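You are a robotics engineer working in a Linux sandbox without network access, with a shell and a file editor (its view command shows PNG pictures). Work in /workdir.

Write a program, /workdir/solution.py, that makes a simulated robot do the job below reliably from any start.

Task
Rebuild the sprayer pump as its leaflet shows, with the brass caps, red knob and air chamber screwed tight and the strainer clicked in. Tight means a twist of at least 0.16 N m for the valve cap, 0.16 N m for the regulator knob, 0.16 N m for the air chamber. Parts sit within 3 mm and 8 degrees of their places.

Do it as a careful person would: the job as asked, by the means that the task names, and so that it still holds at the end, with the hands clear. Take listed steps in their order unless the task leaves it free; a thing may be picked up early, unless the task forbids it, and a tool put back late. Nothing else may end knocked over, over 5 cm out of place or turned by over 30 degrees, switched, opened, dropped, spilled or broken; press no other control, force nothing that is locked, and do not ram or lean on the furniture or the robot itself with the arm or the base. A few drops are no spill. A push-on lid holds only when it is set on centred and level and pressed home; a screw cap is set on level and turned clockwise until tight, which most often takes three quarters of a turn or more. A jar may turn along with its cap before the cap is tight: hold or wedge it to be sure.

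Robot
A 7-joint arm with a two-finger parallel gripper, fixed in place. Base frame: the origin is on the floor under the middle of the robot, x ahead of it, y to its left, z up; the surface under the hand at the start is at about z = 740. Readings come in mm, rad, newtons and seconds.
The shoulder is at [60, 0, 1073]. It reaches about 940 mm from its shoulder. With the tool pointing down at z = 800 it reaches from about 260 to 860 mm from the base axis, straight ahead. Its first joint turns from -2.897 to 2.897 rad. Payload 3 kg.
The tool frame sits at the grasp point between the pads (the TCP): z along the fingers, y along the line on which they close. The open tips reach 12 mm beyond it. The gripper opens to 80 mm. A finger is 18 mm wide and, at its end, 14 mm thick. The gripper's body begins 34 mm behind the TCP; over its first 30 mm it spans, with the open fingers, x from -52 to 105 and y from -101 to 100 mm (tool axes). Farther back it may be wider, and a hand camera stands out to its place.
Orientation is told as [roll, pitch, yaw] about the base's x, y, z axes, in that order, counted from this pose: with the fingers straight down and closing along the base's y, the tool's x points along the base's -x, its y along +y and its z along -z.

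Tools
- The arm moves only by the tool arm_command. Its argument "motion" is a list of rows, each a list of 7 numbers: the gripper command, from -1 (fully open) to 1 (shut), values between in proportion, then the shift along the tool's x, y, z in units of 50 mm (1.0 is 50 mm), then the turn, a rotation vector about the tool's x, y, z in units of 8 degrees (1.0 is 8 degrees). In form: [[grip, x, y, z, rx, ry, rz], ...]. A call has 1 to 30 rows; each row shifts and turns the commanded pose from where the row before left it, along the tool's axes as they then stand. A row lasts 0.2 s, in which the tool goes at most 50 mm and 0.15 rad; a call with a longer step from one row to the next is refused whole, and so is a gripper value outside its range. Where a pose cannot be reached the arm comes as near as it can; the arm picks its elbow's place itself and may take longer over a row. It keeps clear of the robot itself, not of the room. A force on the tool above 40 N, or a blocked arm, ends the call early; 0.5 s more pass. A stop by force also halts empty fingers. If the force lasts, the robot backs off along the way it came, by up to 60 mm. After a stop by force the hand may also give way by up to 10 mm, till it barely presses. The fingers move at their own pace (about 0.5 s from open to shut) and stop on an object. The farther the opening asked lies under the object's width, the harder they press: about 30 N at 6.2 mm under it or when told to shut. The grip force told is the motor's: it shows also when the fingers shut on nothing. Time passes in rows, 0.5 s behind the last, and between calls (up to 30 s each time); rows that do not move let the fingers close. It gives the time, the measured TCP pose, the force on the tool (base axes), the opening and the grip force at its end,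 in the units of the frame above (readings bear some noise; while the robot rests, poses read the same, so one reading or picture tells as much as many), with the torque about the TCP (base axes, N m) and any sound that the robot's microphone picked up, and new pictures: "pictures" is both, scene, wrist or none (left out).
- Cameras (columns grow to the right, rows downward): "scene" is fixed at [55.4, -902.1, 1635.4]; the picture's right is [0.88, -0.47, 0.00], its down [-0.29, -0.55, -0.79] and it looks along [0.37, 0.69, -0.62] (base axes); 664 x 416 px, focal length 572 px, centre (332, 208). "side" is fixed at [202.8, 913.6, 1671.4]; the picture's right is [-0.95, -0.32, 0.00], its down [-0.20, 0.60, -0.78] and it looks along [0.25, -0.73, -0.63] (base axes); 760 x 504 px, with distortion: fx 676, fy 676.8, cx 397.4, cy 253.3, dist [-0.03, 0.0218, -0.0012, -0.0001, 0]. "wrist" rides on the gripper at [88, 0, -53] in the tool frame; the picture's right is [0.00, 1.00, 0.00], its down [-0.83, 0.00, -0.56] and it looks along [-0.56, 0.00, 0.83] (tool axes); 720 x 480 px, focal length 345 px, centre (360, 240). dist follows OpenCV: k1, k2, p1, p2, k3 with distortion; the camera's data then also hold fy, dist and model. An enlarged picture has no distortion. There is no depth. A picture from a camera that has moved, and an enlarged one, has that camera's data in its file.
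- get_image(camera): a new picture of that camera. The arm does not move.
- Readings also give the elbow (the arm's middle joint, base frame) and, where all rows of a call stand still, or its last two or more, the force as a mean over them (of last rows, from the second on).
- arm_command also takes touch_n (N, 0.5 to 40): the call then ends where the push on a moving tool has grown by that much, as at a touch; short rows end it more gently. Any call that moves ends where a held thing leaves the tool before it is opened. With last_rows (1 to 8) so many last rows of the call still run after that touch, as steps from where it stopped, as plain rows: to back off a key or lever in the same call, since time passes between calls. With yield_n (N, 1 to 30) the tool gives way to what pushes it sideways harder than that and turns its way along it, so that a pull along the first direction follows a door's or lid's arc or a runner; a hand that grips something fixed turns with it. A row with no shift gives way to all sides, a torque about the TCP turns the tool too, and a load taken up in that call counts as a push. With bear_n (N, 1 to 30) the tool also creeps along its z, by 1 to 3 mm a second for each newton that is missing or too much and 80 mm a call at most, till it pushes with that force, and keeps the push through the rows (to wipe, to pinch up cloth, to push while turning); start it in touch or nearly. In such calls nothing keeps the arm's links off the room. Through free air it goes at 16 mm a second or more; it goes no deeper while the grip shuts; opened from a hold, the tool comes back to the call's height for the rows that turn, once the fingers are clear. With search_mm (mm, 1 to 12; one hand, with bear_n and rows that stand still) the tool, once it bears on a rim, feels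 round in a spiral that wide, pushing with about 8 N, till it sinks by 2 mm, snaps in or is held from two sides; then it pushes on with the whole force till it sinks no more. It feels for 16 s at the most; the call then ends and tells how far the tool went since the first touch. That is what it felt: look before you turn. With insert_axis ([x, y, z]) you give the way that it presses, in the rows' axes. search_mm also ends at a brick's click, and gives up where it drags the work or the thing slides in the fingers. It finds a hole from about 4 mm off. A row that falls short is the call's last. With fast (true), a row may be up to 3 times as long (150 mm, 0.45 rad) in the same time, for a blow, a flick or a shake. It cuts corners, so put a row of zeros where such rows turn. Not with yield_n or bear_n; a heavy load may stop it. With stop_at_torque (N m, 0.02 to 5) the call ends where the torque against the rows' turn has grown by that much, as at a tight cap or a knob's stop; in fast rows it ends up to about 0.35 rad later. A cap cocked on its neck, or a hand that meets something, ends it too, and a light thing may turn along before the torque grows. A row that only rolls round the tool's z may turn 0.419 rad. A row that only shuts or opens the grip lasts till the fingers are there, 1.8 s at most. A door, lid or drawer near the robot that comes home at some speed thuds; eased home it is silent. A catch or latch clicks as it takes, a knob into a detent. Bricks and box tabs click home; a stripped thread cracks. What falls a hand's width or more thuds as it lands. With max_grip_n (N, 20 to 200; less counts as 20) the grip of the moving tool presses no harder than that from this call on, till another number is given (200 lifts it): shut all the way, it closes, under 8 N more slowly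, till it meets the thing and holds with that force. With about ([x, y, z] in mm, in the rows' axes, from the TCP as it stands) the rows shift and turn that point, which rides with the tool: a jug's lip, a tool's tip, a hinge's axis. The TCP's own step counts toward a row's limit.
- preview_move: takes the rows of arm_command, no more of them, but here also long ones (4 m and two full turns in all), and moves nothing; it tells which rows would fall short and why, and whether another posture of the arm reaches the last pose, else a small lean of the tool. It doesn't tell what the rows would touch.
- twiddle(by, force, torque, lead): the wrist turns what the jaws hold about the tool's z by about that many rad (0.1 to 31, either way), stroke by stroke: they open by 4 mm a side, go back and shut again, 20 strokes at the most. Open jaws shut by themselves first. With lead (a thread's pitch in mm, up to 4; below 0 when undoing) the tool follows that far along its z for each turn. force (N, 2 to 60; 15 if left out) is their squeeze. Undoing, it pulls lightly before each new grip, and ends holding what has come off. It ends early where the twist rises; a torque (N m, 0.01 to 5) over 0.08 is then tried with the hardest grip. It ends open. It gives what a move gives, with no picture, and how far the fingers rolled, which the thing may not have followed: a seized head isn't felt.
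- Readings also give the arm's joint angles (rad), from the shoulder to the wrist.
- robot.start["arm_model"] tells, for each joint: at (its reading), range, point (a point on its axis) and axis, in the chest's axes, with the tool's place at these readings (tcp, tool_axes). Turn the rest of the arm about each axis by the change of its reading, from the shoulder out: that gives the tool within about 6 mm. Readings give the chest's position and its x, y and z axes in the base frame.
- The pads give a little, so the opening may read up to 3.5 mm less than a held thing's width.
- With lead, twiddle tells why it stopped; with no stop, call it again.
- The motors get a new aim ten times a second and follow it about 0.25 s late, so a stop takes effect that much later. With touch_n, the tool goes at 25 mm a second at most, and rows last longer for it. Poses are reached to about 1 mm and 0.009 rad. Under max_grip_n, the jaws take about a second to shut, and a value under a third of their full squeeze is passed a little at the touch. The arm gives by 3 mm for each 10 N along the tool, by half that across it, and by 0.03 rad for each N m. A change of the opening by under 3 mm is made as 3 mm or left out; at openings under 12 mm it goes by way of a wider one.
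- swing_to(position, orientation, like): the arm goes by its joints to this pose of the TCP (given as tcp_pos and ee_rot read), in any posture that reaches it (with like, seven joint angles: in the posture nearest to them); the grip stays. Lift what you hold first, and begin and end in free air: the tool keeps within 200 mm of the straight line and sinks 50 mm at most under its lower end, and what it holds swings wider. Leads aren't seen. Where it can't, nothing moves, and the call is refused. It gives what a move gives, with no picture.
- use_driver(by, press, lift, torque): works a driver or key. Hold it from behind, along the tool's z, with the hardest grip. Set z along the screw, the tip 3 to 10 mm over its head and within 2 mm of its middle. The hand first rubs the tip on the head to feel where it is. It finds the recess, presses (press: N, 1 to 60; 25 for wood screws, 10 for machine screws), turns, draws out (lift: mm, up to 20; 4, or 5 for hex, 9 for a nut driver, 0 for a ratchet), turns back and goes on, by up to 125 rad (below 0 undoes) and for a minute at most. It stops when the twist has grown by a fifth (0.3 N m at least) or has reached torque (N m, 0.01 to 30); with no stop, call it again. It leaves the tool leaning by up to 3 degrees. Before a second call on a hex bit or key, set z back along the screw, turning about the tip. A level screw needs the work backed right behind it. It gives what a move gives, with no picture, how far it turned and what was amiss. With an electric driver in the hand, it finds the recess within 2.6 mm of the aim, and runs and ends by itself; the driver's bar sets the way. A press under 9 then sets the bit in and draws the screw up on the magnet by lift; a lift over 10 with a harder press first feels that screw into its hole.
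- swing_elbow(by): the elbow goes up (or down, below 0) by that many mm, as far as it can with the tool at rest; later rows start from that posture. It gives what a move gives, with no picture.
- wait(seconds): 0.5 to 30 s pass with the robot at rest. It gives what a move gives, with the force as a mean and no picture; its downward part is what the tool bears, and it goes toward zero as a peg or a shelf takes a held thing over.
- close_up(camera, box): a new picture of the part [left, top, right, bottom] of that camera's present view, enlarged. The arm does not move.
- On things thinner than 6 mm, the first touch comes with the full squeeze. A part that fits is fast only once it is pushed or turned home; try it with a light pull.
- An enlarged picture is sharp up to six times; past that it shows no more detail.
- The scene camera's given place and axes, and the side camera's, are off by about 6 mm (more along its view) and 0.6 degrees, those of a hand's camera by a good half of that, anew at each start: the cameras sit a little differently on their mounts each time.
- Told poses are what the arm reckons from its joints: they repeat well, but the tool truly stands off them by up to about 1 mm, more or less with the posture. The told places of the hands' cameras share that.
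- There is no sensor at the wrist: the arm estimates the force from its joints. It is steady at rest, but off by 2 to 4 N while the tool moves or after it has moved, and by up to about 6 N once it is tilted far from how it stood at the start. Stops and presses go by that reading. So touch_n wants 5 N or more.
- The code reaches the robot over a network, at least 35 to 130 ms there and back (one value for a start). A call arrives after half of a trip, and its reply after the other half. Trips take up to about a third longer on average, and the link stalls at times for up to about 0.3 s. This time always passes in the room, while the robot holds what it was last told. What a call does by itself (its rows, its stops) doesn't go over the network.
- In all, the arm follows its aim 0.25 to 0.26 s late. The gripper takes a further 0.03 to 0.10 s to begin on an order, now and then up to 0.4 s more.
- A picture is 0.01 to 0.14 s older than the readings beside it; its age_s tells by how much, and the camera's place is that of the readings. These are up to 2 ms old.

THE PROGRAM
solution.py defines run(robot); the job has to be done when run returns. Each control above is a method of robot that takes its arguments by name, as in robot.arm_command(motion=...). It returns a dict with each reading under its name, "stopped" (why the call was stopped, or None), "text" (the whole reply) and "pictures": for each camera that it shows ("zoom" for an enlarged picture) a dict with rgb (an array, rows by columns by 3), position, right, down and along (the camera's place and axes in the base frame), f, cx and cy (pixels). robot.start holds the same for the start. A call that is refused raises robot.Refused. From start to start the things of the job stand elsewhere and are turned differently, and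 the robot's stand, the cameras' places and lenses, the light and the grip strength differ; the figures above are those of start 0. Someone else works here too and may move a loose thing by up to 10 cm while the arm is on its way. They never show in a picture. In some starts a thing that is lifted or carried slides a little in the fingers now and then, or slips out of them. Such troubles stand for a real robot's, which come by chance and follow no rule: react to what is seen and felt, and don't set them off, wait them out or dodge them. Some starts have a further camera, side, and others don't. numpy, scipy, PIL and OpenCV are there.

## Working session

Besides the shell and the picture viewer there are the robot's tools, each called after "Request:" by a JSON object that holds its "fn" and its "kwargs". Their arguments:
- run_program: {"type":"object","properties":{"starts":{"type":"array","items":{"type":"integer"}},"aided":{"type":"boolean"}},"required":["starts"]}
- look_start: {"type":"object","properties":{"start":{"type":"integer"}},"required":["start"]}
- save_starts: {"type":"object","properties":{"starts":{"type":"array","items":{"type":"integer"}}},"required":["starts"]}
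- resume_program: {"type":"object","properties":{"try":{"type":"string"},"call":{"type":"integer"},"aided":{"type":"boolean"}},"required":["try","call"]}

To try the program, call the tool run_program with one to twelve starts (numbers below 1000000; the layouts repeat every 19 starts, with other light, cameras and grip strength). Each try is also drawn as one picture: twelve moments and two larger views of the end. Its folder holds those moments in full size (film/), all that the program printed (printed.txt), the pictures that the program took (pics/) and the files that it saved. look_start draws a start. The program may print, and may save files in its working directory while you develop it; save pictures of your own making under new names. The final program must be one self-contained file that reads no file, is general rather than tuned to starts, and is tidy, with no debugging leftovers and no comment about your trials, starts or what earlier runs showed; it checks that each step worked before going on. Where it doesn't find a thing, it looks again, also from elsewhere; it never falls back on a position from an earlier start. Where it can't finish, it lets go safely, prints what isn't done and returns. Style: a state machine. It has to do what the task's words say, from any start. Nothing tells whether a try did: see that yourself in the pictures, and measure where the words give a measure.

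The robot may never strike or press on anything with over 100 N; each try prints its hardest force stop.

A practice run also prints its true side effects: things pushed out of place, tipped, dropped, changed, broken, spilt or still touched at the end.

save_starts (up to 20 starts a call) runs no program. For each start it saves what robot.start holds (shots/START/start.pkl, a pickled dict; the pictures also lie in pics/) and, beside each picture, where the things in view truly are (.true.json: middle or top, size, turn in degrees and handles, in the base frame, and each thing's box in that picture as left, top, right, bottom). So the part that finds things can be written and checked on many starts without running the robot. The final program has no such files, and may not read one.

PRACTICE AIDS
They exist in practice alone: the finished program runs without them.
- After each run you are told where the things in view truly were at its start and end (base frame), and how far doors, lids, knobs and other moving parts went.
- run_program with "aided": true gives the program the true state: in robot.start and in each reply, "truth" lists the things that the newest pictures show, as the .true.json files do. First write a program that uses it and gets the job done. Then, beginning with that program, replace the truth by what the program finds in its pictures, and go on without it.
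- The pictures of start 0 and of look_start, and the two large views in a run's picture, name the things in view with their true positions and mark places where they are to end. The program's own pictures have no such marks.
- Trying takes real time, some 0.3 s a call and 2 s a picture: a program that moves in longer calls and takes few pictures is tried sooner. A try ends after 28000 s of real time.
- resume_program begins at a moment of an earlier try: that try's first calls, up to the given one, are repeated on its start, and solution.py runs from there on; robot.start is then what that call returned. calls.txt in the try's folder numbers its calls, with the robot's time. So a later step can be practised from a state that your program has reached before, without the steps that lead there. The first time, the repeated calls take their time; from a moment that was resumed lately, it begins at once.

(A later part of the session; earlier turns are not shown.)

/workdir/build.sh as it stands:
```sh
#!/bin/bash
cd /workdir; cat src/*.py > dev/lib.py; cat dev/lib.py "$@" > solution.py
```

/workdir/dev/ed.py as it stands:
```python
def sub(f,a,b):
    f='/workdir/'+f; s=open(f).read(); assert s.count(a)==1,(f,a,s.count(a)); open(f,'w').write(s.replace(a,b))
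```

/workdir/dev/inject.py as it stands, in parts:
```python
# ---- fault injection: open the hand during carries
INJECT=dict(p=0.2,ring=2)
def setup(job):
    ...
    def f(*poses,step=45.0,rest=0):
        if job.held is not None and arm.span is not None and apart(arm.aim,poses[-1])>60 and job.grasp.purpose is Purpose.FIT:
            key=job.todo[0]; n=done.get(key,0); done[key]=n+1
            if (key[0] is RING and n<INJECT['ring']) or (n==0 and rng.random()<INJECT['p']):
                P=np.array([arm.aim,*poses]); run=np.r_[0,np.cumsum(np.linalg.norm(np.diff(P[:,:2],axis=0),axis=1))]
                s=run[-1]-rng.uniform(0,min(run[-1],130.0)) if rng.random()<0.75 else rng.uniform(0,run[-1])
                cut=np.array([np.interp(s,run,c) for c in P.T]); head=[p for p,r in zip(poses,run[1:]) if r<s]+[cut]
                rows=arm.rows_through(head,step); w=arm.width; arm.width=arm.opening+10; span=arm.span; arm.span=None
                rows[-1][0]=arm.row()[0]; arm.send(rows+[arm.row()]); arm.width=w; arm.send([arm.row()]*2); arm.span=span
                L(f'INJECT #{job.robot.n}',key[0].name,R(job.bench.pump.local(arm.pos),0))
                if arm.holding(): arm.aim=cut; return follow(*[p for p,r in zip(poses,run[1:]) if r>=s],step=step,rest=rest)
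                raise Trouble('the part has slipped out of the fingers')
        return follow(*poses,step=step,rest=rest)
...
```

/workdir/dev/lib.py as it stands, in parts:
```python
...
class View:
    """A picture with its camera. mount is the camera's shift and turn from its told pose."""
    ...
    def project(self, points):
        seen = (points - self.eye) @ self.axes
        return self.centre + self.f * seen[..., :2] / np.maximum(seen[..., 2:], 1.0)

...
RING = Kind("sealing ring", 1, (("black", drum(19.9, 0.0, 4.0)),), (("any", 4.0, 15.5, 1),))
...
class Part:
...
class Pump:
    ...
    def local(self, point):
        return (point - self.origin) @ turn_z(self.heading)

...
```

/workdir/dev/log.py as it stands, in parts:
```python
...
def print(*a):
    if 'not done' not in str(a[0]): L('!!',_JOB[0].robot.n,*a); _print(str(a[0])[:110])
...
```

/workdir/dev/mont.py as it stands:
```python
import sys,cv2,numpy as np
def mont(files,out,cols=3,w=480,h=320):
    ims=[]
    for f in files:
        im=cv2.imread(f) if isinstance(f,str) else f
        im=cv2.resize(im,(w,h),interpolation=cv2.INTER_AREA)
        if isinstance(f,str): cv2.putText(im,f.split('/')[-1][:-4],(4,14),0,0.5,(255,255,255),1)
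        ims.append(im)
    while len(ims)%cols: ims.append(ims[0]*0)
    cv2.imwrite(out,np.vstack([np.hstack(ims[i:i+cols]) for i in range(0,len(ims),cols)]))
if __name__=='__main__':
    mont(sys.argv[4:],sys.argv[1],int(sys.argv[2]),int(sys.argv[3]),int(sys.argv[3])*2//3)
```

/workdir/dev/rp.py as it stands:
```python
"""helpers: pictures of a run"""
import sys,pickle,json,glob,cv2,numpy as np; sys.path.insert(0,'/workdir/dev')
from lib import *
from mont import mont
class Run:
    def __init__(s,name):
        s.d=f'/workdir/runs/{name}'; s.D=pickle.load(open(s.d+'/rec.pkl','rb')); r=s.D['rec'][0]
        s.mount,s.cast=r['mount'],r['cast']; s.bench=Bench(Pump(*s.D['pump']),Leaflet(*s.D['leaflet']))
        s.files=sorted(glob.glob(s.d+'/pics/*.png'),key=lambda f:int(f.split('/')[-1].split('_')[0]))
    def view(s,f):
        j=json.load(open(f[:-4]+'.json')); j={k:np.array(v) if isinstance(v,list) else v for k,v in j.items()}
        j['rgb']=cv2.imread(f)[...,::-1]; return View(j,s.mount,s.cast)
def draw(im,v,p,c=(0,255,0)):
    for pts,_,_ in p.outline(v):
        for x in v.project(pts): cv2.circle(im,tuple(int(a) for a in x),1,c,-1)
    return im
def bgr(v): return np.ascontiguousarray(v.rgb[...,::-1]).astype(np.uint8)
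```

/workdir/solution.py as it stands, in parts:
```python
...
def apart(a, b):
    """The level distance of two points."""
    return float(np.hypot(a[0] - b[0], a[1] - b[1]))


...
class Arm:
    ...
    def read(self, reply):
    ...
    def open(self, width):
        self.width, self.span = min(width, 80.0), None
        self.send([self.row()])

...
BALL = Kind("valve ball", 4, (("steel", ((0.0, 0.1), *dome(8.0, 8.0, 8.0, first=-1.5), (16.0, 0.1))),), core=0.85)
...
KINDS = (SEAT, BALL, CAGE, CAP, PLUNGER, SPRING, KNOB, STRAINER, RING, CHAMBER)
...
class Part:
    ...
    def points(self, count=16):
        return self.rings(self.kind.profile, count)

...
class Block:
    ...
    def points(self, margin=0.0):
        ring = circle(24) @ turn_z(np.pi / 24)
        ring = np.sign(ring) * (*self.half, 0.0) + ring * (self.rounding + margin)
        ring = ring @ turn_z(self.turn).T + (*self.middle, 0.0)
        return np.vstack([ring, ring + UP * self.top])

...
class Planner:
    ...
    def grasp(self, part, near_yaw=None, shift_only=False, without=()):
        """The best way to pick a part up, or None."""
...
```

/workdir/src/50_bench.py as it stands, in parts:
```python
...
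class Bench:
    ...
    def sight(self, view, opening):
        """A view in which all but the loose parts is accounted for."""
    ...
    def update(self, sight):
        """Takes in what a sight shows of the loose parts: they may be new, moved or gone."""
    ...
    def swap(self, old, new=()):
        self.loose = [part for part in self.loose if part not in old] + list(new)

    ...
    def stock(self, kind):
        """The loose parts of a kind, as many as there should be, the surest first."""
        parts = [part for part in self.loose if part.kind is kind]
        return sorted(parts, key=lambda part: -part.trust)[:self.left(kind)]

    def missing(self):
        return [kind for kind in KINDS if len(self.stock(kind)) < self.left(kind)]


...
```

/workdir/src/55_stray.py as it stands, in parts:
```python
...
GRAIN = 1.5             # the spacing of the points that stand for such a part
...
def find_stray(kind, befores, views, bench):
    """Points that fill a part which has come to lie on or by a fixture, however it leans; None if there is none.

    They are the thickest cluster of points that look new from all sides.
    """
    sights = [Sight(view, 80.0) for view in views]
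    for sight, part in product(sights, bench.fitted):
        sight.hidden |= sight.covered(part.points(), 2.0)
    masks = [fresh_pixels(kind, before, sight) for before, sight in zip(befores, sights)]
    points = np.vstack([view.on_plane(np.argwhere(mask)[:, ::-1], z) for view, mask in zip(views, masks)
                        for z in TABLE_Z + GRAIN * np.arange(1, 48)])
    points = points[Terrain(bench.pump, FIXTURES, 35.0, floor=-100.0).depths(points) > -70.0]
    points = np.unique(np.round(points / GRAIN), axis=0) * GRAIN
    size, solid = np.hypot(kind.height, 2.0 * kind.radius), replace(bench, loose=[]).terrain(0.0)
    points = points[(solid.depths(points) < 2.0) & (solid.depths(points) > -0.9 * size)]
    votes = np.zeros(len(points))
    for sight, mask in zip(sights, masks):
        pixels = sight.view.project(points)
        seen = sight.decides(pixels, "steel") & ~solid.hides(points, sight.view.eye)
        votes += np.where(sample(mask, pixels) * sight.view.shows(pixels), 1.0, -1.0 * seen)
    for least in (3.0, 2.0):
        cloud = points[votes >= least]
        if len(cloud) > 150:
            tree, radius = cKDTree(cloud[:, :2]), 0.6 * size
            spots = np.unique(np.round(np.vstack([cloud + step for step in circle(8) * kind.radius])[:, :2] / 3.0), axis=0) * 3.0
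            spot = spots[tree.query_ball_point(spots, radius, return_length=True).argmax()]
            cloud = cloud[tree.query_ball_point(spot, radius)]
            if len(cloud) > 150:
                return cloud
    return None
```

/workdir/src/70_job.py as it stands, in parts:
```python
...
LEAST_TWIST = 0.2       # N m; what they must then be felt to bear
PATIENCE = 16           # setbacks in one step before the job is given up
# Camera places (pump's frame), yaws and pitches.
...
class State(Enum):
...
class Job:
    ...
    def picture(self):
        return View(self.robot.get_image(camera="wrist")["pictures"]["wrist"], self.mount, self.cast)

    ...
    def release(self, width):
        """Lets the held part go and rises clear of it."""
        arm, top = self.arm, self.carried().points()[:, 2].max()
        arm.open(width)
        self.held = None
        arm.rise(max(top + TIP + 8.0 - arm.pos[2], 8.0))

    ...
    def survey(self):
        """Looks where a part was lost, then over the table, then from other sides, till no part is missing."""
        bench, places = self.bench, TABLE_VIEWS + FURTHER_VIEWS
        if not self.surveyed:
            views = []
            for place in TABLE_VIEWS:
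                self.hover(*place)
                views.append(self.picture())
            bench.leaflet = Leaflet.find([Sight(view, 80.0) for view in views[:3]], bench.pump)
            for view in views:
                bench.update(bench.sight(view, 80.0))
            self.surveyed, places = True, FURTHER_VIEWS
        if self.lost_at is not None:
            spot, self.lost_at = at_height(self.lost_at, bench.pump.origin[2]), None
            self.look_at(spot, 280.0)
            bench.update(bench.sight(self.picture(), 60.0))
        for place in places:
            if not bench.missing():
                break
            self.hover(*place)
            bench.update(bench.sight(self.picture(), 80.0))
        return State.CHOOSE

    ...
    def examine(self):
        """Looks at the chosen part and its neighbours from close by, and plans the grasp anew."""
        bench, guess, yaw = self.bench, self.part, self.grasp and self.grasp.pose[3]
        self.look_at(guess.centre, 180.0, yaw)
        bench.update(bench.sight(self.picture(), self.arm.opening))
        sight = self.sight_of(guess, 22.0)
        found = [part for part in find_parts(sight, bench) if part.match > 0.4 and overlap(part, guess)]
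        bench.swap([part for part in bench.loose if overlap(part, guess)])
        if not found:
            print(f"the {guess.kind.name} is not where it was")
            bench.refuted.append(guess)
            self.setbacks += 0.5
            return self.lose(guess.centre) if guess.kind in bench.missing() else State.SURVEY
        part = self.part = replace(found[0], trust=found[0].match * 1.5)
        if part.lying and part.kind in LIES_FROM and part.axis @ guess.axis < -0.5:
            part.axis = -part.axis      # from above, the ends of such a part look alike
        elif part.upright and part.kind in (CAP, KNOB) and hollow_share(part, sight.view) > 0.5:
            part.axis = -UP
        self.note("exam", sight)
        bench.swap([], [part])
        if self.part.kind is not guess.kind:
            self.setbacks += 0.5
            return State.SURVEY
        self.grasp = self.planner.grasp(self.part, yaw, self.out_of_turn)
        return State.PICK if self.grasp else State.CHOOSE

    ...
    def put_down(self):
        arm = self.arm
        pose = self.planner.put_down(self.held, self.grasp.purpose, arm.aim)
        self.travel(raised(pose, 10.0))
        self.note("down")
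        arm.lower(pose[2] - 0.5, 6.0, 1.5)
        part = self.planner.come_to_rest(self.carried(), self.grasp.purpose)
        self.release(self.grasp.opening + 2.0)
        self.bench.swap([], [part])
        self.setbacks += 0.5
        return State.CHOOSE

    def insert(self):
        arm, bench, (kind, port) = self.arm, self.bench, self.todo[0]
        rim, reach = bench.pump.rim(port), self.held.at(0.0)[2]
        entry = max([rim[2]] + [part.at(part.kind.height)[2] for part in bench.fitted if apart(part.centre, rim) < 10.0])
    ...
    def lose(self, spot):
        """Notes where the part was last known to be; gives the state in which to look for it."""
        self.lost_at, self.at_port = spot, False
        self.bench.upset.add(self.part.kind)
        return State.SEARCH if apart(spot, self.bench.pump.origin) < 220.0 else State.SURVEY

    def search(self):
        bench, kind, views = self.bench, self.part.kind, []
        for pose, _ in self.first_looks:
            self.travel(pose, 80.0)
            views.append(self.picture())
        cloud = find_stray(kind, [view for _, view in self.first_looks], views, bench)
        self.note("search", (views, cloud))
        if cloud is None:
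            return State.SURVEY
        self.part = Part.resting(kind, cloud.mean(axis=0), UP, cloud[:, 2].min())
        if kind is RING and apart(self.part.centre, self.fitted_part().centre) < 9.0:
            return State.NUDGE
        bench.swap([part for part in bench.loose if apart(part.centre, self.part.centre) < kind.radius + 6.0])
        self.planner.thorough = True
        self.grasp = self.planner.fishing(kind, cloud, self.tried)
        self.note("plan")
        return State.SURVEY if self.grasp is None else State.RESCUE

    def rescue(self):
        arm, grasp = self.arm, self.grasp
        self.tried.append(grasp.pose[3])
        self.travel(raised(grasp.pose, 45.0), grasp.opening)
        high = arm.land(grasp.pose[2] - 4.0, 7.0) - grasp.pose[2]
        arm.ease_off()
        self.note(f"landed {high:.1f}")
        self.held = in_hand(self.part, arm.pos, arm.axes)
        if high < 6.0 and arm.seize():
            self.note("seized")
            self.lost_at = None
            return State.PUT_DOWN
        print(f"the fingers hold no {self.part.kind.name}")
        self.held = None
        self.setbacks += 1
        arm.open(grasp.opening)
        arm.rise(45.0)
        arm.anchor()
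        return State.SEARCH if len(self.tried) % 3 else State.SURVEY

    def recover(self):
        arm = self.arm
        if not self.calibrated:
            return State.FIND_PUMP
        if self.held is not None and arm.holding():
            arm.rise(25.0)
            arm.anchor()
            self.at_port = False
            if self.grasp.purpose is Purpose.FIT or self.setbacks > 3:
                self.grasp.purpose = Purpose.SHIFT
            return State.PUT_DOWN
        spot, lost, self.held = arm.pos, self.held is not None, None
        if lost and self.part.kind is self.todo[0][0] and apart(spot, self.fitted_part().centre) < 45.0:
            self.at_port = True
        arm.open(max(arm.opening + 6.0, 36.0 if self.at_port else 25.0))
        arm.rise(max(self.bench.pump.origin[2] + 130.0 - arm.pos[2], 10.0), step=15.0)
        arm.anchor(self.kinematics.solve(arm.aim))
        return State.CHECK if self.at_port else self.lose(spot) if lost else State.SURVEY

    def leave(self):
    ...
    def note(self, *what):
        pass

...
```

View /workdir/dev/o.png

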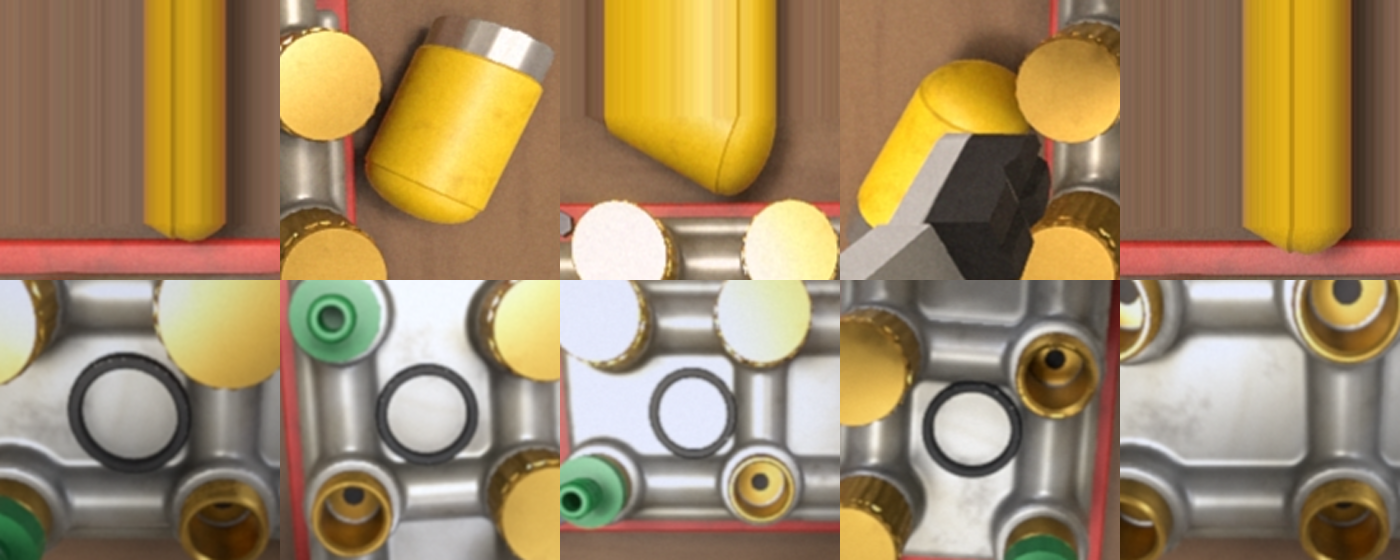

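```bash
cd /workdir && cat > /tmp/e.py <<'EOF'
import sys; sys.path.insert(0,'/workdir/dev')
from ed import sub
J='src/70_job.py'
sub(J,'''        self.lost_at, self.at_port = spot, False
        self.bench.upset.add(self.part.kind)
        return State.SEARCH if apart(spot, self.bench.pump.origin) < 220.0 else State.SURVEY
''','''        self.lost_at, self.at_port = spot, False
        self.bench.upset.add(self.part.kind)
        return State.SEARCH if self.setbacks > 3.0 and apart(spot, self.bench.pump.origin) < BOUNCE else State.SURVEY
''')
sub(J,'''            bench.update(bench.sight(self.picture(), 60.0))
        for place in places:''','''            bench.update(bench.sight(self.picture(), 60.0))
            if self.part.kind in bench.missing() and apart(spot, bench.pump.origin) < BOUNCE:
                return State.SEARCH
        for place in places:''')
sub(J,'''PATIENCE = 16 ''','''BOUNCE = 220.0          # a part that is lost nearer than this to the pump's middle may have come to lie on it
PATIENCE = 16 ''')
sub(J,'''        bench, kind, views = self.bench, self.part.kind, []
''','''        bench, kind, views, self.lost_at = self.bench, self.part.kind, [], None
''')
sub(J,'''        bench.swap([part for part in bench.loose if apart(part.centre, self.part.centre) < kind.radius + 6.0])
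''','''        bench.swap([part for part in bench.loose
                    if part not in bench.others(kind) and apart(part.centre, self.part.centre) < kind.radius + 6.0])
''')
sub(J,'''            self.note("seized")
            self.lost_at = None
''','''            self.note("seized")
''')
sub(J,'''        self.release(self.grasp.opening + 2.0)
        self.bench.swap([], [part])
        self.setbacks += 0.5
        return State.CHOOSE
''','''        self.release(self.grasp.opening + 2.0)
        self.setbacks += 0.5
        if not self.part.match:     # it has not been seen how it sat in the fingers
            self.lost_at = part.centre
            return State.SURVEY
        self.bench.swap([], [part])
        return State.CHOOSE
''')
sub(J,'''        return State.CHECK if self.at_port else self.lose(spot) if lost else State.SURVEY
''','''        if self.at_port:
            return State.CHECK
        return self.lose(spot) if lost or (self.part is not None and self.part.kind in self.bench.upset) else State.SURVEY
''')
sub('src/50_bench.py','''    def missing(self):''','''    def others(self, kind):
        """The loose parts that are surely of another kind."""
        return [part for other in KINDS for part in self.stock(other) if other is not kind and part.trust > 0.5]

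    def missing(self):''')
S='src/55_stray.py'
sub(S,'product(sights, bench.fitted)','product(sights, bench.fitted + bench.others(kind))')
sub(S,'''    for least in (3.0, 2.0):
        cloud = points[votes >= least]
        if len(cloud) > 150:''','''    fewest = 0.3 * np.pi * kind.radius ** 2 * kind.height / GRAIN ** 3
    for least in (3.0, 2.0):
        cloud = points[votes >= least]
        if len(cloud) > fewest:''')
sub(S,'''            if len(cloud) > 150:''','''            if len(cloud) > fewest:''')
sub('dev/inject.py',"(n==0 and rng.random()<INJECT['p'])","(n==0 and key[0] is not BALL and rng.random()<INJECT['p'])")
sub('dev/inject.py',"dict(p=0.2,ring=2)","dict(p=0.3,ring=1)")
EOF
python /tmp/e.py && ./build.sh dev/log.py dev/inject.py && python -c "import ast;ast.parse(open('solution.py').read())"
```

```text
(no output)
```

Request:
{"fn": "run_program", "kwargs": {"starts": [77,78,79,80,81,82], "aided": true}}

```text
start 77: the program ran to its end; ended at 1718 s after 1025 calls; force stops 0; side effects: none; picture: runs/036_start77/film.png
truly, at the start (base frame, mm): valve seat middle [771.0, -71.0, 744.0], turned -114.0 degrees; valve ball middle [563.0, -47.0, 748.0], turned -172.0 degrees; valve seat middle [419.0, 44.0, 744.0], turned 174.0 degrees; valve ball middle [589.0, 7.0, 748.0], turned -68.0 degrees; valve seat middle [530.0, 81.0, 744.0], turned -44.0 degrees; valve ball middle [751.0, 95.0, 748.0], turned -59.0 degrees; valve seat middle [542.0, 6.0, 744.0], turned -37.0 degrees; valve ball middle [790.0, 38.0, 748.0], turned -165.0 degrees; valve cage middle [855.0, 155.0, 751.0], turned -94.0 degrees; valve cage middle [474.0, 114.0, 751.0], turned 44.0 degrees; valve cage middle [680.0, 287.0, 751.0], turned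 35.0 degrees; regulator plunger middle [572.0, 182.0, 754.0], turned -167.0 degrees; regulator spring middle [505.0, 237.0, 751.0], turned 53.0 degrees; sealing ring middle [680.0, -285.0, 757.0], turned -90.0 degrees; valve cap middle [509.0, -466.0, 751.0], turned 65.0 degrees; valve cap middle [543.0, -124.0, 751.0], turned -45.0 degrees
truly, at the end (base frame, mm): valve seat middle [698.0, -37.0, 766.0], turned -121.0 degrees; valve ball middle [630.0, -46.0, 776.0], turned -173.0 degrees; valve seat middle [630.0, -46.0, 766.0], turned 177.0 degrees; valve ball middle [698.0, -37.0, 776.0], turned -37.0 degrees; valve seat middle [630.0, -110.0, 766.0], turned -44.0 degrees; valve ball middle [630.0, -174.0, 776.0], turned -35.0 degrees; valve seat middle [630.0, -174.0, 766.0], turned -46.0 degrees; valve ball middle [630.0, -110.0, 776.0], turned -168.0 degrees; valve cage middle [630.0, -174.0, 782.0], turned -112.0 degrees; valve cage middle [630.0, -46.0, 782.0], turned 44.0 degrees; valve cage middle [630.0, -110.0, 782.0], turned 30.0 degrees; regulator plunger middle [698.0, -40.0, 798.0], turned 180.0 degrees; regulator spring middle [698.0, -41.0, 804.0], turned 55.0 degrees; sealing ring middle [680.0, -285.0, 757.0], turned -90.0 degrees; valve cap middle [630.0, -174.0, 786.0], turned 64.0 degrees; valve cap middle [630.0, -46.0, 786.0], turned -39.0 degrees
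insert: the part has slipped out of the fingers
insert: the part has slipped out of the fingers
insert: the part has slipped out of the fingers
the regulator knob is not home
take_off: the fingers have met something
the regulator knob is not home
the regulator knob is not where it was
the regulator knob is not where it was
the regulator knob is not where it was
choose: no regulator knob is in sight
the regulator knob is not home
take_off: the fingers have met something
the regulator knob is not home
take_off: the fingers have met something
the regulator knob is not home
take_off: the fingers have met something
the regulator knob is not home
the regulator knob is not where it was
the regulator knob is not where it was
the regulator knob is not where it was
the regulator knob is not where it was

start 78: the program ran to its end; ended at 1841 s after 1067 calls; force stops 1, the hardest at 380 N; side effects: none; picture: runs/036_start78/film.png
truly, at the start (base frame, mm): valve seat middle [721.0, 135.0, 744.0], turned 44.0 degrees; valve ball middle [674.0, 290.0, 748.0], turned -156.0 degrees; valve seat middle [446.0, 274.0, 744.0], turned 29.0 degrees; valve ball middle [596.0, 79.0, 748.0], turned -104.0 degrees; valve seat middle [784.0, -187.0, 744.0], turned 1.0 degrees; valve ball middle [789.0, 137.0, 748.0], turned -64.0 degrees; valve seat middle [781.0, 14.0, 744.0], turned -69.0 degrees; valve ball middle [510.0, -112.0, 748.0], turned -174.0 degrees; valve cage middle [794.0, 84.0, 751.0], turned -11.0 degrees; valve cage middle [523.0, 37.0, 751.0], turned -146.0 degrees; valve cage middle [750.0, 218.0, 751.0], turned -66.0 degrees; regulator plunger middle [469.0, -38.0, 754.0], turned -124.0 degrees; regulator spring middle [729.0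, 342.0, 751.0], turned -114.0 degrees; sealing ring middle [680.0, -235.0, 757.0], turned -90.0 degrees; valve cap middle [539.0, -29.0, 751.0], turned -73.0 degrees; valve cap middle [578.0, -242.0, 751.0], turned 147.0 degrees
truly, at the end (base frame, mm): 
insert: the part has slipped out of the fingers
the valve seat is not at its port
insert: the part has slipped out of the fingers
the valve cap is not at its port
insert: the part has slipped out of the fingers
pick: the fingers hold no sealing ring
pick: the fingers hold no sealing ring

start 79: the program ran to its end; ended at 743 s after 387 calls; force stops 3, the hardest at 104 N; side effects: none; picture: runs/036_start79/film.png
truly, at the start (base frame, mm): valve seat middle [773.0, 160.0, 744.0], turned 31.0 degrees; valve ball middle [815.0, 173.0, 748.0], turned -99.0 degrees; valve seat middle [504.0, 234.0, 744.0], turned 92.0 degrees; valve ball middle [581.0, 80.0, 748.0], turned 84.0 degrees; valve seat middle [729.0, 104.0, 744.0], turned -14.0 degrees; valve ball middle [753.0, 208.0, 748.0], turned -89.0 degrees; valve seat middle [745.0, 2.0, 744.0], turned 7.0 degrees; valve ball middle [595.0, 196.0, 748.0], turned 127.0 degrees; valve cage middle [852.0, 282.0, 751.0], turned 21.0 degrees; valve cage middle [421.0, 200.0, 751.0], turned -167.0 degrees; valve cage middle [528.0, 39.0, 751.0], turned 25.0 degrees; regulator plunger middle [460.0, -66.0, 754.0], turned -89.0 degrees; regulator spring middle [617.0, 310.0, 751.0], turned -137.0 degrees; sealing ring middle [680.0, -235.0, 757.0], turned -90.0 degrees; valve cap middle [786.0, -121.0, 751.0], turned 120.0 degrees; valve cap middle [857.0, -309.0, 751.0], turned -4.0 degrees
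truly, at the end (base frame, mm): valve seat middle [630.0, 4.0, 766.0], turned 29.0 degrees; valve ball middle [815.0, 173.0, 748.0], turned -99.0 degrees; valve seat middle [630.0, -60.0, 766.0], turned 98.0 degrees; valve ball middle [581.0, 80.0, 748.0], turned 84.0 degrees; valve seat middle [676.0, -23.0, 765.0], turned -20.0 degrees; valve ball middle [753.0, 208.0, 748.0], turned -89.0 degrees; valve seat middle [630.0, -124.0, 766.0], turned 4.0 degrees; valve ball middle [595.0, 196.0, 748.0], turned 127.0 degrees; valve cage middle [852.0, 282.0, 751.0], turned 21.0 degrees; valve cage middle [421.0, 200.0, 751.0], turned -167.0 degrees; valve cage middle [528.0, 39.0, 751.0], turned 25.0 degrees; regulator plunger middle [460.0, -66.0, 754.0], turned -89.0 degrees; regulator spring middle [617.0, 310.0, 751.0], turned -137.0 degrees; sealing ring middle [680.0, -235.0, 757.0], turned -90.0 degrees; valve cap middle [786.0, -121.0, 751.0], turned 120.0 degrees; valve cap middle [857.0, -309.0, 751.0], turned -4.0 degrees
insert: the part has slipped out of the fingers
no valve seat seems within reach
no valve seat seems within reach
no valve seat seems within reach
no valve seat seems within reach
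the fingers hold no valve seat
the fingers hold no valve seat
rescue: the part has slipped out of the fingers
the valve seat is not at its port
the fingers hold no valve seat
the fingers hold no valve seat
rescue: the part has slipped out of the fingers
the valve seat is not at its port
the fingers hold no valve seat
the fingers hold no valve seat
the fingers hold no valve seat
no valve seat seems within reach
the fingers hold no valve seat

start 80: the program ran to its end; ended at 2392 s after 1419 calls; force stops 0; side effects: none; picture: runs/036_start80/film.png
truly, at the start (base frame, mm): valve seat middle [595.0, -37.0, 744.0], turned -49.0 degrees; valve ball middle [819.0, -16.0, 748.0], turned 63.0 degrees; valve seat middle [552.0, -248.0, 744.0], turned -45.0 degrees; valve ball middle [628.0, -91.0, 748.0], turned -73.0 degrees; valve seat middle [632.0, 125.0, 744.0], turned 114.0 degrees; valve ball middle [734.0, -271.0, 754.0], turned -8.0 degrees; valve seat middle [779.0, 38.0, 744.0], turned -40.0 degrees; valve ball middle [635.0, 68.0, 748.0], turned 60.0 degrees; valve cage middle [813.0, -59.0, 751.0], turned 107.0 degrees; valve cage middle [833.0, -115.0, 751.0], turned 138.0 degrees; valve cage middle [484.0, -164.0, 751.0], turned 58.0 degrees; regulator plunger middle [835.0, 71.0, 754.0], turned -50.0 degrees; regulator spring middle [769.0, 106.0, 751.0], turned 62.0 degrees; sealing ring middle [732.0, -332.0, 757.0], turned -87.0 degrees; valve cap middle [808.0, -336.0, 751.0], turned -64.0 degrees; valve cap middle [651.0, -360.0, 751.0], turned -5.0 degrees
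truly, at the end (base frame, mm): valve seat middle [749.0, -88.0, 766.0], turned 123.0 degrees; valve ball middle [680.0, -224.0, 776.0], turned 44.0 degrees; valve seat middle [680.0, -224.0, 766.0], turned -50.0 degrees; valve ball middle [680.0, -160.0, 776.0], turned -160.0 degrees; valve seat middle [680.0, -160.0, 766.0], turned 111.0 degrees; valve seat middle [680.0, -96.0, 766.0], turned -42.0 degrees; valve ball middle [680.0, -96.0, 776.0], turned -140.0 degrees; valve cage middle [680.0, -224.0, 782.0], turned -122.0 degrees; valve cage middle [680.0, -96.0, 782.0], turned 137.0 degrees; valve cage middle [680.0, -160.0, 782.0], turned 55.0 degrees; regulator plunger middle [748.0, -88.0, 798.0], turned -47.0 degrees; regulator spring middle [748.0, -88.0, 805.0], turned 67.0 degrees; sealing ring middle [822.0, -338.0, 742.0], turned 133.0 degrees; valve cap middle [680.0, -224.0, 786.0], turned -70.0 degrees; valve cap middle [680.0, -160.0, 786.0], turned 8.0 degrees; valve cap middle [680.0, -96.0, 786.0], turned -119.0 degrees
insert: the part has slipped out of the fingers
the valve seat is not at its port
insert: the part has slipped out of the fingers
insert: the part has slipped out of the fingers
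the valve cap seems to have been moved
the valve cap is not where it was
insert: the part has slipped out of the fingers
insert: the part has slipped out of the fingers
insert: the part has slipped out of the fingers
the regulator knob is not at its port
the regulator knob is not where it was
choose: no regulator knob is in sight
the regulator knob is not at its port
insert: the part has slipped out of the fingers
no sealing ring seems within reach
no sealing ring seems within reach
no sealing ring seems within reach
the fingers hold no sealing ring
no sealing ring seems within reach
no sealing ring seems within reach
no sealing ring seems within reach
no sealing ring seems within reach
no sealing ring seems within reach
no sealing ring seems within reach
no sealing ring seems within reach
no sealing ring seems within reach
no sealing ring seems within reach
no sealing ring seems within reach
no sealing ring seems within reach
no sealing ring seems within reach

start 81: the program ran to its end; ended at 2174 s after 1265 calls; force stops 1, the hardest at 40 N; side effects: none; picture: runs/036_start81/film.png
truly, at the start (base frame, mm): valve seat middle [780.0, -281.0, 744.0], turned -59.0 degrees; valve ball middle [763.0, 67.0, 748.0], turned 72.0 degrees; valve seat middle [723.0, 21.0, 744.0], turned 82.0 degrees; valve ball middle [606.0, 179.0, 748.0], turned 167.0 degrees; valve seat middle [568.0, -331.0, 744.0], turned 83.0 degrees; valve ball middle [779.0, -102.0, 748.0], turned -4.0 degrees; valve seat middle [539.0, -108.0, 744.0], turned -130.0 degrees; valve ball middle [735.0, -360.0, 748.0], turned -168.0 degrees; valve cage middle [803.0, 179.0, 751.0], turned -177.0 degrees; valve cage middle [793.0, -229.0, 751.0], turned 64.0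 degrees; valve cage middle [863.0, 76.0, 751.0], turned 132.0 degrees; regulator plunger middle [785.0, -161.0, 754.0], turned 134.0 degrees; regulator spring middle [931.0, 146.0, 751.0], turned 134.0 degrees; sealing ring middle [680.0, -385.0, 757.0], turned -90.0 degrees; valve cap middle [455.0, -397.0, 751.0], turned -150.0 degrees; valve cap middle [477.0, -229.0, 751.0], turned 87.0 degrees
truly, at the end (base frame, mm): valve seat middle [631.0, -210.0, 766.0], turned -64.0 degrees; valve ball middle [631.0, -210.0, 776.0], turned 66.0 degrees; valve seat middle [630.0, -146.0, 766.0], turned 72.0 degrees; valve ball middle [630.0, -274.0, 776.0], turned 144.0 degrees; valve ball middle [630.0, -146.0, 776.0], turned -4.0 degrees; valve seat middle [630.0, -274.0, 766.0], turned -142.0 degrees; valve ball middle [698.0, -138.0, 776.0], turned 167.0 degrees; valve cage middle [630.0, -209.0, 782.0], turned 180.0 degrees; valve cage middle [630.0, -146.0, 782.0], turned 67.0 degrees; valve cage middle [630.0, -274.0, 782.0], turned 121.0 degrees; regulator plunger middle [697.0, -137.0, 798.0], turned 132.0 degrees; regulator spring middle [696.0, -138.0, 805.0], turned 101.0 degrees; sealing ring middle [696.0, -278.0, 794.0], turned -85.0 degrees; valve cap middle [630.0, -274.0, 786.0], turned -150.0 degrees; valve cap middle [630.0, -210.0, 786.0], turned 87.0 degrees; valve cap middle [630.0, -146.0, 786.0], turned -7.0 degrees
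the valve seat seems to have been moved
the valve seat is not where it was
insert: the part has slipped out of the fingers
insert: the part has slipped out of the fingers
insert: the part has slipped out of the fingers
choose: no sealing ring is in sight
the sealing ring is not at its port
choose: no sealing ring is in sight
the sealing ring is not at its port
choose: no sealing ring is in sight
the sealing ring is not at its port
choose: no sealing ring is in sight
the sealing ring is not at its port
choose: no sealing ring is in sight
the sealing ring is not at its port
choose: no sealing ring is in sight

start 82: the program ran to its end; ended at 1218 s after 802 calls; force stops 0; side effects: none; picture: runs/036_start82/film.png
truly, at the start (base frame, mm): valve seat middle [466.0, -15.0, 744.0], turned 67.0 degrees; valve ball middle [607.0, 329.0, 748.0], turned -178.0 degrees; valve seat middle [773.0, 280.0, 744.0], turned -51.0 degrees; valve ball middle [527.0, 303.0, 748.0], turned -34.0 degrees; valve seat middle [708.0, 152.0, 744.0], turned -54.0 degrees; valve ball middle [820.0, 38.0, 748.0], turned 91.0 degrees; valve seat middle [497.0, 208.0, 744.0], turned 74.0 degrees; valve ball middle [800.0, -12.0, 748.0], turned 14.0 degrees; valve cage middle [526.0, -27.0, 751.0], turned -85.0 degrees; valve cage middle [787.0, 194.0, 751.0], turned 73.0 degrees; valve cage middle [630.0, 383.0, 751.0], turned 147.0 degrees; regulator plunger middle [746.0, -87.0, 754.0], turned 171.0 degrees; regulator spring middle [772.0, 90.0, 751.0], turned 73.0 degrees; sealing ring middle [680.0, -185.0, 757.0], turned -90.0 degrees; valve cap middle [740.0, -248.0, 751.0], turned -161.0 degrees; valve cap middle [691.0, -342.0, 751.0], turned 166.0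 degrees
truly, at the end (base frame, mm): valve seat middle [698.0, 62.0, 766.0], turned 63.0 degrees; valve ball middle [631.0, -10.0, 776.0], turned 179.0 degrees; valve seat middle [631.0, -10.0, 766.0], turned -53.0 degrees; valve ball middle [630.0, 54.0, 776.0], turned -32.0 degrees; valve seat middle [630.0, -74.0, 766.0], turned -51.0 degrees; valve ball middle [698.0, 62.0, 776.0], turned 62.0 degrees; valve seat middle [630.0, 54.0, 766.0], turned 85.0 degrees; valve ball middle [630.0, -74.0, 776.0], turned 59.0 degrees; valve cage middle [278.0, 145.0, 751.0], turned -35.0 degrees; valve cage middle [630.0, 54.0, 782.0], turned 73.0 degrees; valve cage middle [630.0, -10.0, 782.0], turned -77.0 degrees; regulator plunger middle [746.0, -87.0, 754.0], turned 171.0 degrees; regulator spring middle [772.0, 90.0, 751.0], turned 73.0 degrees; sealing ring middle [680.0, -185.0, 757.0], turned -90.0 degrees; valve cap middle [740.0, -248.0, 751.0], turned -161.0 degrees; valve cap middle [691.0, -342.0, 751.0], turned 166.0 degrees
insert: the part has slipped out of the fingers
insert: the part has slipped out of the fingers
insert: the part has slipped out of the fingers
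insert: the part has slipped out of the fingers
choose: no valve cage is in sight
the valve cage is not at its port
choose: no valve cage is in sight
the valve cage is not at its port
choose: no valve cage is in sight
the valve cage is not at its port
choose: no valve cage is in sight
the valve cage is not at its port
choose: no valve cage is in sight
the valve cage is not at its port
```

```bash
cd /workdir; for s in 78 79; do echo "== $s"; grep -nE 'force|^!!|END|INJECT|search|plan|landed|seized' runs/036_start$s/log.txt | cut -c1-150 | head -48; done
```

```text
== 78
2:INJECT #47 valve seat [-31.0,68.0,78.0]
3:!! 47 insert: the part has slipped out of the fingers
6:!! 55 the valve seat is not at its port
74:INJECT #496 valve cap [-43.0,-30.0,85.0]
75:!! 496 insert: the part has slipped out of the fingers
77:!! 506 the valve cap is not at its port
153:INJECT #903 sealing ring [19.0,-133.0,102.0]
154:!! 903 insert: the part has slipped out of the fingers
157:!! 922 pick: the fingers hold no sealing ring
160:  #945 arm_command stopped in row 1: the force on the tool passed its limit at 380 N (the readings are from after the stop); the  {}
161:!! 945 pick: the fingers hold no sealing ring
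186:END 0
== 79
12:INJECT #112 valve seat [10.0,37.0,84.0]
13:!! 112 insert: the part has slipped out of the fingers
19:!! 152 no valve seat seems within reach
20:!! 157 no valve seat seems within reach
21:!! 160 no valve seat seems within reach
22:!! 163 no valve seat seems within reach
23:304s #174 seat search (1987,[12,38,29]) truth[([12,38,25],0)]
24:304s #174 seat plan at[12.0,38.0,41.0] y1.3 p0.0 w20 o25
25:323s #180 seat landed 2.1 z783.3 o24.8 F[-0.0,0.0,-3.0]
26:!! 181 the fingers hold no valve seat
27:347s #195 seat search (2008,[12,38,29]) truth[([12,38,25],0)]
28:347s #195 seat plan at[13.0,35.0,44.0] y-1.4 p0.5 w20 o25
29:363s #201 seat landed 2.1 z786.2 o24.9 F[-0.0,-1.0,1.0]
30:!! 202 the fingers hold no valve seat
31:387s #216 seat search (2001,[12,38,29]) truth[([12,38,25],0)]
32:387s #216 seat plan at[4.0,39.0,44.0] y0.0 p-0.5 w20 o25
33:405s #221 seat landed -3.5 z781.5 o25.3 F[-2.0,-0.0,-2.0]
34:  #222 arm_command stopped in row 1: the force on the tool passed its limit at 40 N (the readings are from after the stop); the c {}
35:!! 223 rescue: the part has slipped out of the fingers
38:!! 231 the valve seat is not at its port
39:437s #242 seat search (2002,[13,38,29]) truth[([13,38,25],0)]
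40:437s #242 seat plan at[13.0,38.0,41.0] y1.3 p0.0 w20 o25
41:456s #248 seat landed 2.0 z783.2 o24.4 F[1.0,-0.0,1.0]
42:!! 249 the fingers hold no valve seat
43:480s #263 seat search (2053,[13,38,29]) truth[([13,38,25],0)]
44:480s #263 seat plan at[14.0,35.0,44.0] y-1.4 p0.5 w21 o26
45:496s #269 seat landed 1.8 z785.8 o25.5 F[0.0,-1.0,-1.0]
46:!! 270 the fingers hold no valve seat
47:520s #284 seat search (2028,[13,38,29]) truth[([13,38,25],0)]
48:520s #284 seat plan at[5.0,39.0,44.0] y0.0 p-0.5 w20 o25
49:539s #289 seat landed -2.0 z781.8 o25.1 F[-0.0,-1.0,-2.0]
50:  #290 arm_command stopped in row 1: the force on the tool passed its limit at 104 N (the readings are from after the stop); the  {}
51:!! 291 rescue: the part has slipped out of the fingers
54:!! 299 the valve seat is not at its port
55:570s #310 seat search (2028,[13,38,29]) truth[([13,38,25],0)]
56:570s #310 seat plan at[14.0,41.0,44.0] y1.3 p0.5 w20 o25
57:589s #316 seat landed 1.8 z785.9 o25.5 F[-1.0,0.0,-2.0]
58:!! 317 the fingers hold no valve seat
59:613s #331 seat search (2230,[13,38,29]) truth[([13,38,25],0)]
60:613s #331 seat plan at[4.0,38.0,42.0] y-3.1 p0.6 w20 o25
61:637s #337 seat landed -1.8 z780.5 o24.9 F[-1.0,0.0,-1.0]
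62:  #338 arm_command stopped in row 1: the force on the tool passed its limit at 80 N (the readings are from after the stop); the c {}
63:!! 338 the fingers hold no valve seat
64:664s #352 seat search (1995,[13,36,29]) truth[([12,36,25],0)]
65:664s #352 seat plan at[13.0,38.0,42.0] y-1.4 p-0.2 w21 o26
66:679s #357 seat landed 2.2 z784.8 o25.6 F[-1.0,-0.0,0.0]
67:!! 358 the fingers hold no valve seat
68:!! 364 no valve seat seems within reach
```

```bash
cd /workdir && sed -n 153,166p runs/036_start78/log.txt | cut -c1-170; awk '$1>=938 && $1<=947' runs/036_start78/trace.txt | cut -c1-150; echo; awk '$1>=286 && $1<=291' runs/036_start79/trace.txt | cut -c1-150; python - <<'EOF'
import sys; sys.path.insert(0,'/workdir/dev')
from rp import *
r=Run('036_start78'); ims=[]
for e in r.D['rec']:
    if e['kind']=='sealing ring' and e['what'] in('exam','pre') and e['n']>903:
        v=View(e['pic'],r.mount,r.cast); p=Part(RING,e['centre'],e['axis']); im=draw(bgr(v),v,p); ims.append(cv2.resize(im,(330,300)))
        print(e['n'],e['what'],r.bench.pump.local(e['centre']).round(),e['truth'] and (r.bench.pump.local(np.array(e['truth']['centre'])).round(),e['truth']['tilt']))
cv2.imwrite('/workdir/dev/o.png',np.hstack(ims[:4]))
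EOF
```

```text
INJECT #903 sealing ring [19.0,-133.0,102.0]
!! 903 insert: the part has slipped out of the fingers
1567s #913 ring exam axis[0.0,0.0,1.0] m0.94 truth([1.0,0.3,4.4],169)
1571s #916 ring pre FIT at[702.0,-206.0,742.0] m0.94 y1.1 p0.0 fit[1.4,2.3] 0.35 sh0.50 co0.50 truth[1.0,0.3,4.4]
!! 922 pick: the fingers hold no sealing ring
1589s #932 ring exam axis[0.0,0.0,1.0] m0.88 truth([0.3,-0.1,4.4],170)
1593s #935 ring pre FIT at[701.0,-202.0,742.0] m0.88 y1.1 p0.0 fit[1.3,1.7] 0.48 sh0.54 co0.65 truth[0.3,-0.1,4.4]
  #945 arm_command stopped in row 1: the force on the tool passed its limit at 380 N (the readings are from after the stop); the  {}
!! 945 pick: the fingers hold no sealing ring
1619s #955 ring exam axis[0.0,0.0,1.0] m0.79 truth([1.4,0.2,0.4],180)
1630s #959 ring pre FIT at[780.0,-167.0,742.0] m0.79 y0.3 p0.0 fit[1.1,-0.1] 1.00 sh0.79 co0.85 truth[1.4,0.2,0.4]
1646s #974 ring over o5.8 fit[-1.2,-0.5] 0.61 sh0.48 co0.81 truth([-1.9,-0.3,-1.2],179)
1646s #975 ring shift [-2.6  0.1] 1.00 z812.5 o5.8 F[-1.0,1.0,0.0]
1651s #979 ring in high 0.5 z799.1 o5.8 F[-2.0,-0.0,5.0]
938 1596.5 arm_command [] [712.4,-213.5,758.1] [0.003,0.001,0.824] o12.0 g0.2 F[-0.2,0.6,2.9] T[-0.1,0.03,0.04] j[-0.35,0.87,0.04,1.6,-0.05,0.68,-1.11
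939 1597.5 arm_command [] [712.5,-213.5,758.0] [0.003,0.004,0.822] o12.0 g1.2 F[-2.4,-0.1,3.9] T[-0.1,0.07,0.04] j[-0.35,0.87,0.04,1.59,-0.06,0.68,-1.
940 1598.5 arm_command [] [712.4,-213.4,758.1] [0.003,0.004,0.822] o11.8 g0.0 F[-1.2,-1.6,3.5] T[-0.12,0.05,0.07] j[-0.35,0.87,0.04,1.59,-0.06,0.68,-1
941 1599.4 arm_command [] [712.4,-213.4,758.0] [0.003,0.004,0.822] o12.0 g0.1 F[-1.7,-1.5,5.2] T[-0.12,0.08,0.08] j[-0.35,0.87,0.04,1.59,-0.06,0.68,-1
942 1600.8 arm_command ['touch_n'] [713.0,-213.1,758.1] [0.004,0.004,0.824] o12.0 g0.5 F[-0.9,0.1,3.5] T[-0.07,0.12,0.05] j[-0.35,0.87,0.04,1.59,-0.06
943 1601.7 arm_command [] [713.2,-212.9,758.1] [0.003,0.004,0.822] o12.0 g0.2 F[-1.6,-1.6,5.8] T[-0.09,0.16,0.07] j[-0.35,0.87,0.04,1.59,-0.06,0.68,-1
944 1602.7 arm_command [] [713.3,-212.2,757.9] [0.004,0.002,0.824] o12.0 g0.0 F[0.9,-0.1,0.7] T[-0.06,0.09,0.07] j[-0.35,0.87,0.04,1.59,-0.06,0.68,-1.
945 1603.5 arm_command [] [726.6,-209.4,771.6] [-0.032,-0.024,0.82] o0.0 g31.8 F[0.6,0.1,-0.4] T[-0.06,0.1,0.06] j[-0.35,0.86,0.05,1.59,-0.05,0.66,-1.
946 1604.5 arm_command [] [726.3,-209.5,772.3] [-0.033,-0.024,0.82] o25.0 g0.0 F[1.2,0.3,-0.3] T[0.01,0.18,0.0] j[-0.35,0.86,0.05,1.59,-0.05,0.65,-1.1
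947 1606.5 arm_command [] [724.0,-208.2,868.5] [-0.032,-0.024,0.82] o25.0 g0.0 F[0.0,-0.2,0.0] T[-0.04,-0.08,-0.06] j[-0.36,0.67,0.06,1.64,-0.04,0.79,

286 535.2 arm_command ['touch_n'] [669.3,-20.5,784.3] [0.004,-0.503,0.047] o25.1 g0.1 F[-1.0,-0.6,-2.8] T[0.04,-0.01,0.03] j[-0.19,0.66,0.2,2.23,0.29,
287 536.7 arm_command ['touch_n'] [669.2,-20.7,782.0] [0.004,-0.503,0.047] o25.1 g0.1 F[-0.3,-0.4,-1.9] T[0.09,0.14,0.05] j[-0.19,0.67,0.2,2.22,0.28,-
288 537.8 arm_command [] [669.2,-20.7,782.0] [0.004,-0.505,0.047] o25.1 g0.1 F[0.0,-0.2,0.2] T[0.14,0.11,0.04] j[-0.2,0.67,0.21,2.22,0.28,-0.25,-0.4]
289 538.6 arm_command [] [668.9,-20.7,781.8] [0.004,-0.503,0.047] o25.1 g0.0 F[-0.2,-0.6,-1.6] T[0.11,0.16,0.0] j[-0.19,0.67,0.21,2.22,0.28,-0.25,-0.4
290 539.5 arm_command [] [668.4,-20.7,783.3] [0.002,-0.503,0.047] o14.7 g0.0 F[-2.7,0.5,1.3] T[-0.1,-0.02,0.08] j[-0.19,0.66,0.2,2.23,0.28,-0.25,-0.4]
291 540.5 arm_command ['touch_n'] [668.2,-20.7,784.6] [0.002,-0.503,0.047] o0.0 g22.2 F[-1.7,-1.8,-1.0] T[0.06,-0.02,0.16] j[-0.19,0.66,0.2,2.23,0.29,
913 exam [  39. -146.    2.] (array([  40., -146.,    6.]), 169)
916 pre [  39. -146.    2.] (array([  40., -146.,    6.]), 169)
932 exam [  38. -142.    2.] (array([  38., -142.,    6.]), 170)
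935 pre [  38. -142.    2.] (array([  38., -142.,    6.]), 170)
955 exam [ 117. -107.    2.] (array([ 118., -106.,    2.]), 180)
959 pre [ 117. -107.    2.] (array([ 118., -106.,    2.]), 180)
```

View /workdir/dev/o.png

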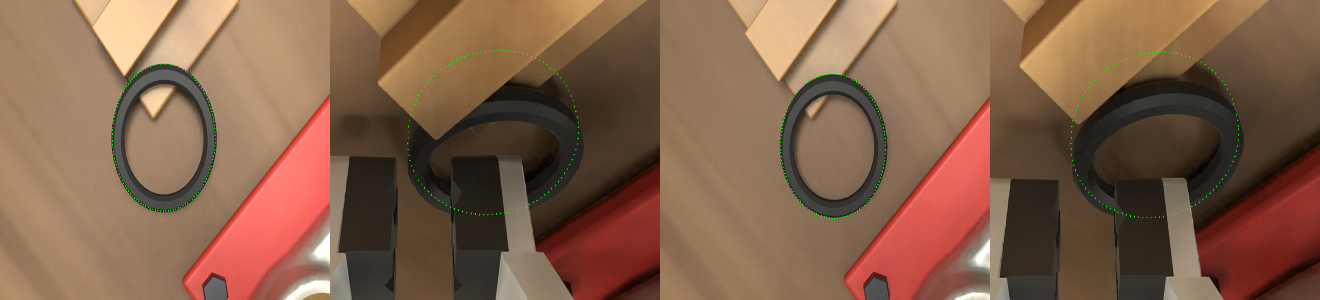

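```bash
cd /workdir; grep -nE 'knob|INJECT' runs/036_start77/log.txt | cut -c1-140 | head -14; python - <<'EOF'
import sys; sys.path.insert(0,'/workdir/dev')
from rp import *
r=Run('036_start77'); D=r.D; P=r.bench.pump; ims=[]
print([(s['n'],s['kind']) for s in D['search']])
rows=[]
for run,k,c in (('036_start77',0,(34,72,60)),('036_start81',-1,(34,-72,50))):
    r=Run(run); S=r.D['search'][k]; P=r.bench.pump; ims=[]
    for p in S['pics']:
        v=View(p,r.mount,r.cast); u=v.project(P.place(c))
        ims.append(cv2.resize(cv2.getRectSubPix(np.ascontiguousarray(np.asarray(p['rgb'])[:,:,::-1]),(190,190),(float(u[0]),float(u[1]))),(280,280),interpolation=cv2.INTER_CUBIC))
    rows.append(np.hstack(ims))
cv2.imwrite('/workdir/dev/o.png',np.vstack(rows))
EOF
```

```text
54:INJECT #417 valve cap [-93.0,11.0,74.0]
102:INJECT #623 regulator plunger [-2.0,136.0,84.0]
112:1147s #697 knob pre FIT at[717.0,164.0,760.0] m0.95 y0.1 p0.0 fit[-0.2,0.1] 0.92 sh1.00 co1.00 truthNone
113:INJECT #708 regulator knob [34.0,73.0,115.0]
115:1171s #714 knob touch 9.1 z843.5 o0.0 F[-0.0,-0.0,4.0]
116:!! 716 the regulator knob is not home
118:1187s #725 knob touch 8.8 z843.2 o0.0 F[1.0,0.0,6.0]
119:!! 727 the regulator knob is not home
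120:1205s #738 knob search (5558,[44,63,49]) truth[]
121:1205s #738 knob plan NONE
122:!! 752 the regulator knob is not where it was
123:1250s #763 knob search (5655,[44,63,49]) truth[]
124:1250s #763 knob plan NONE
125:!! 779 the regulator knob is not where it was
[(738, 'regulator knob'), (763, 'regulator knob'), (790, 'regulator knob'), (827, 'regulator knob'), (919, 'regulator knob'), (944, 'regulator knob'), (969, 'regulator knob'), (996, 'regulator knob')]
```

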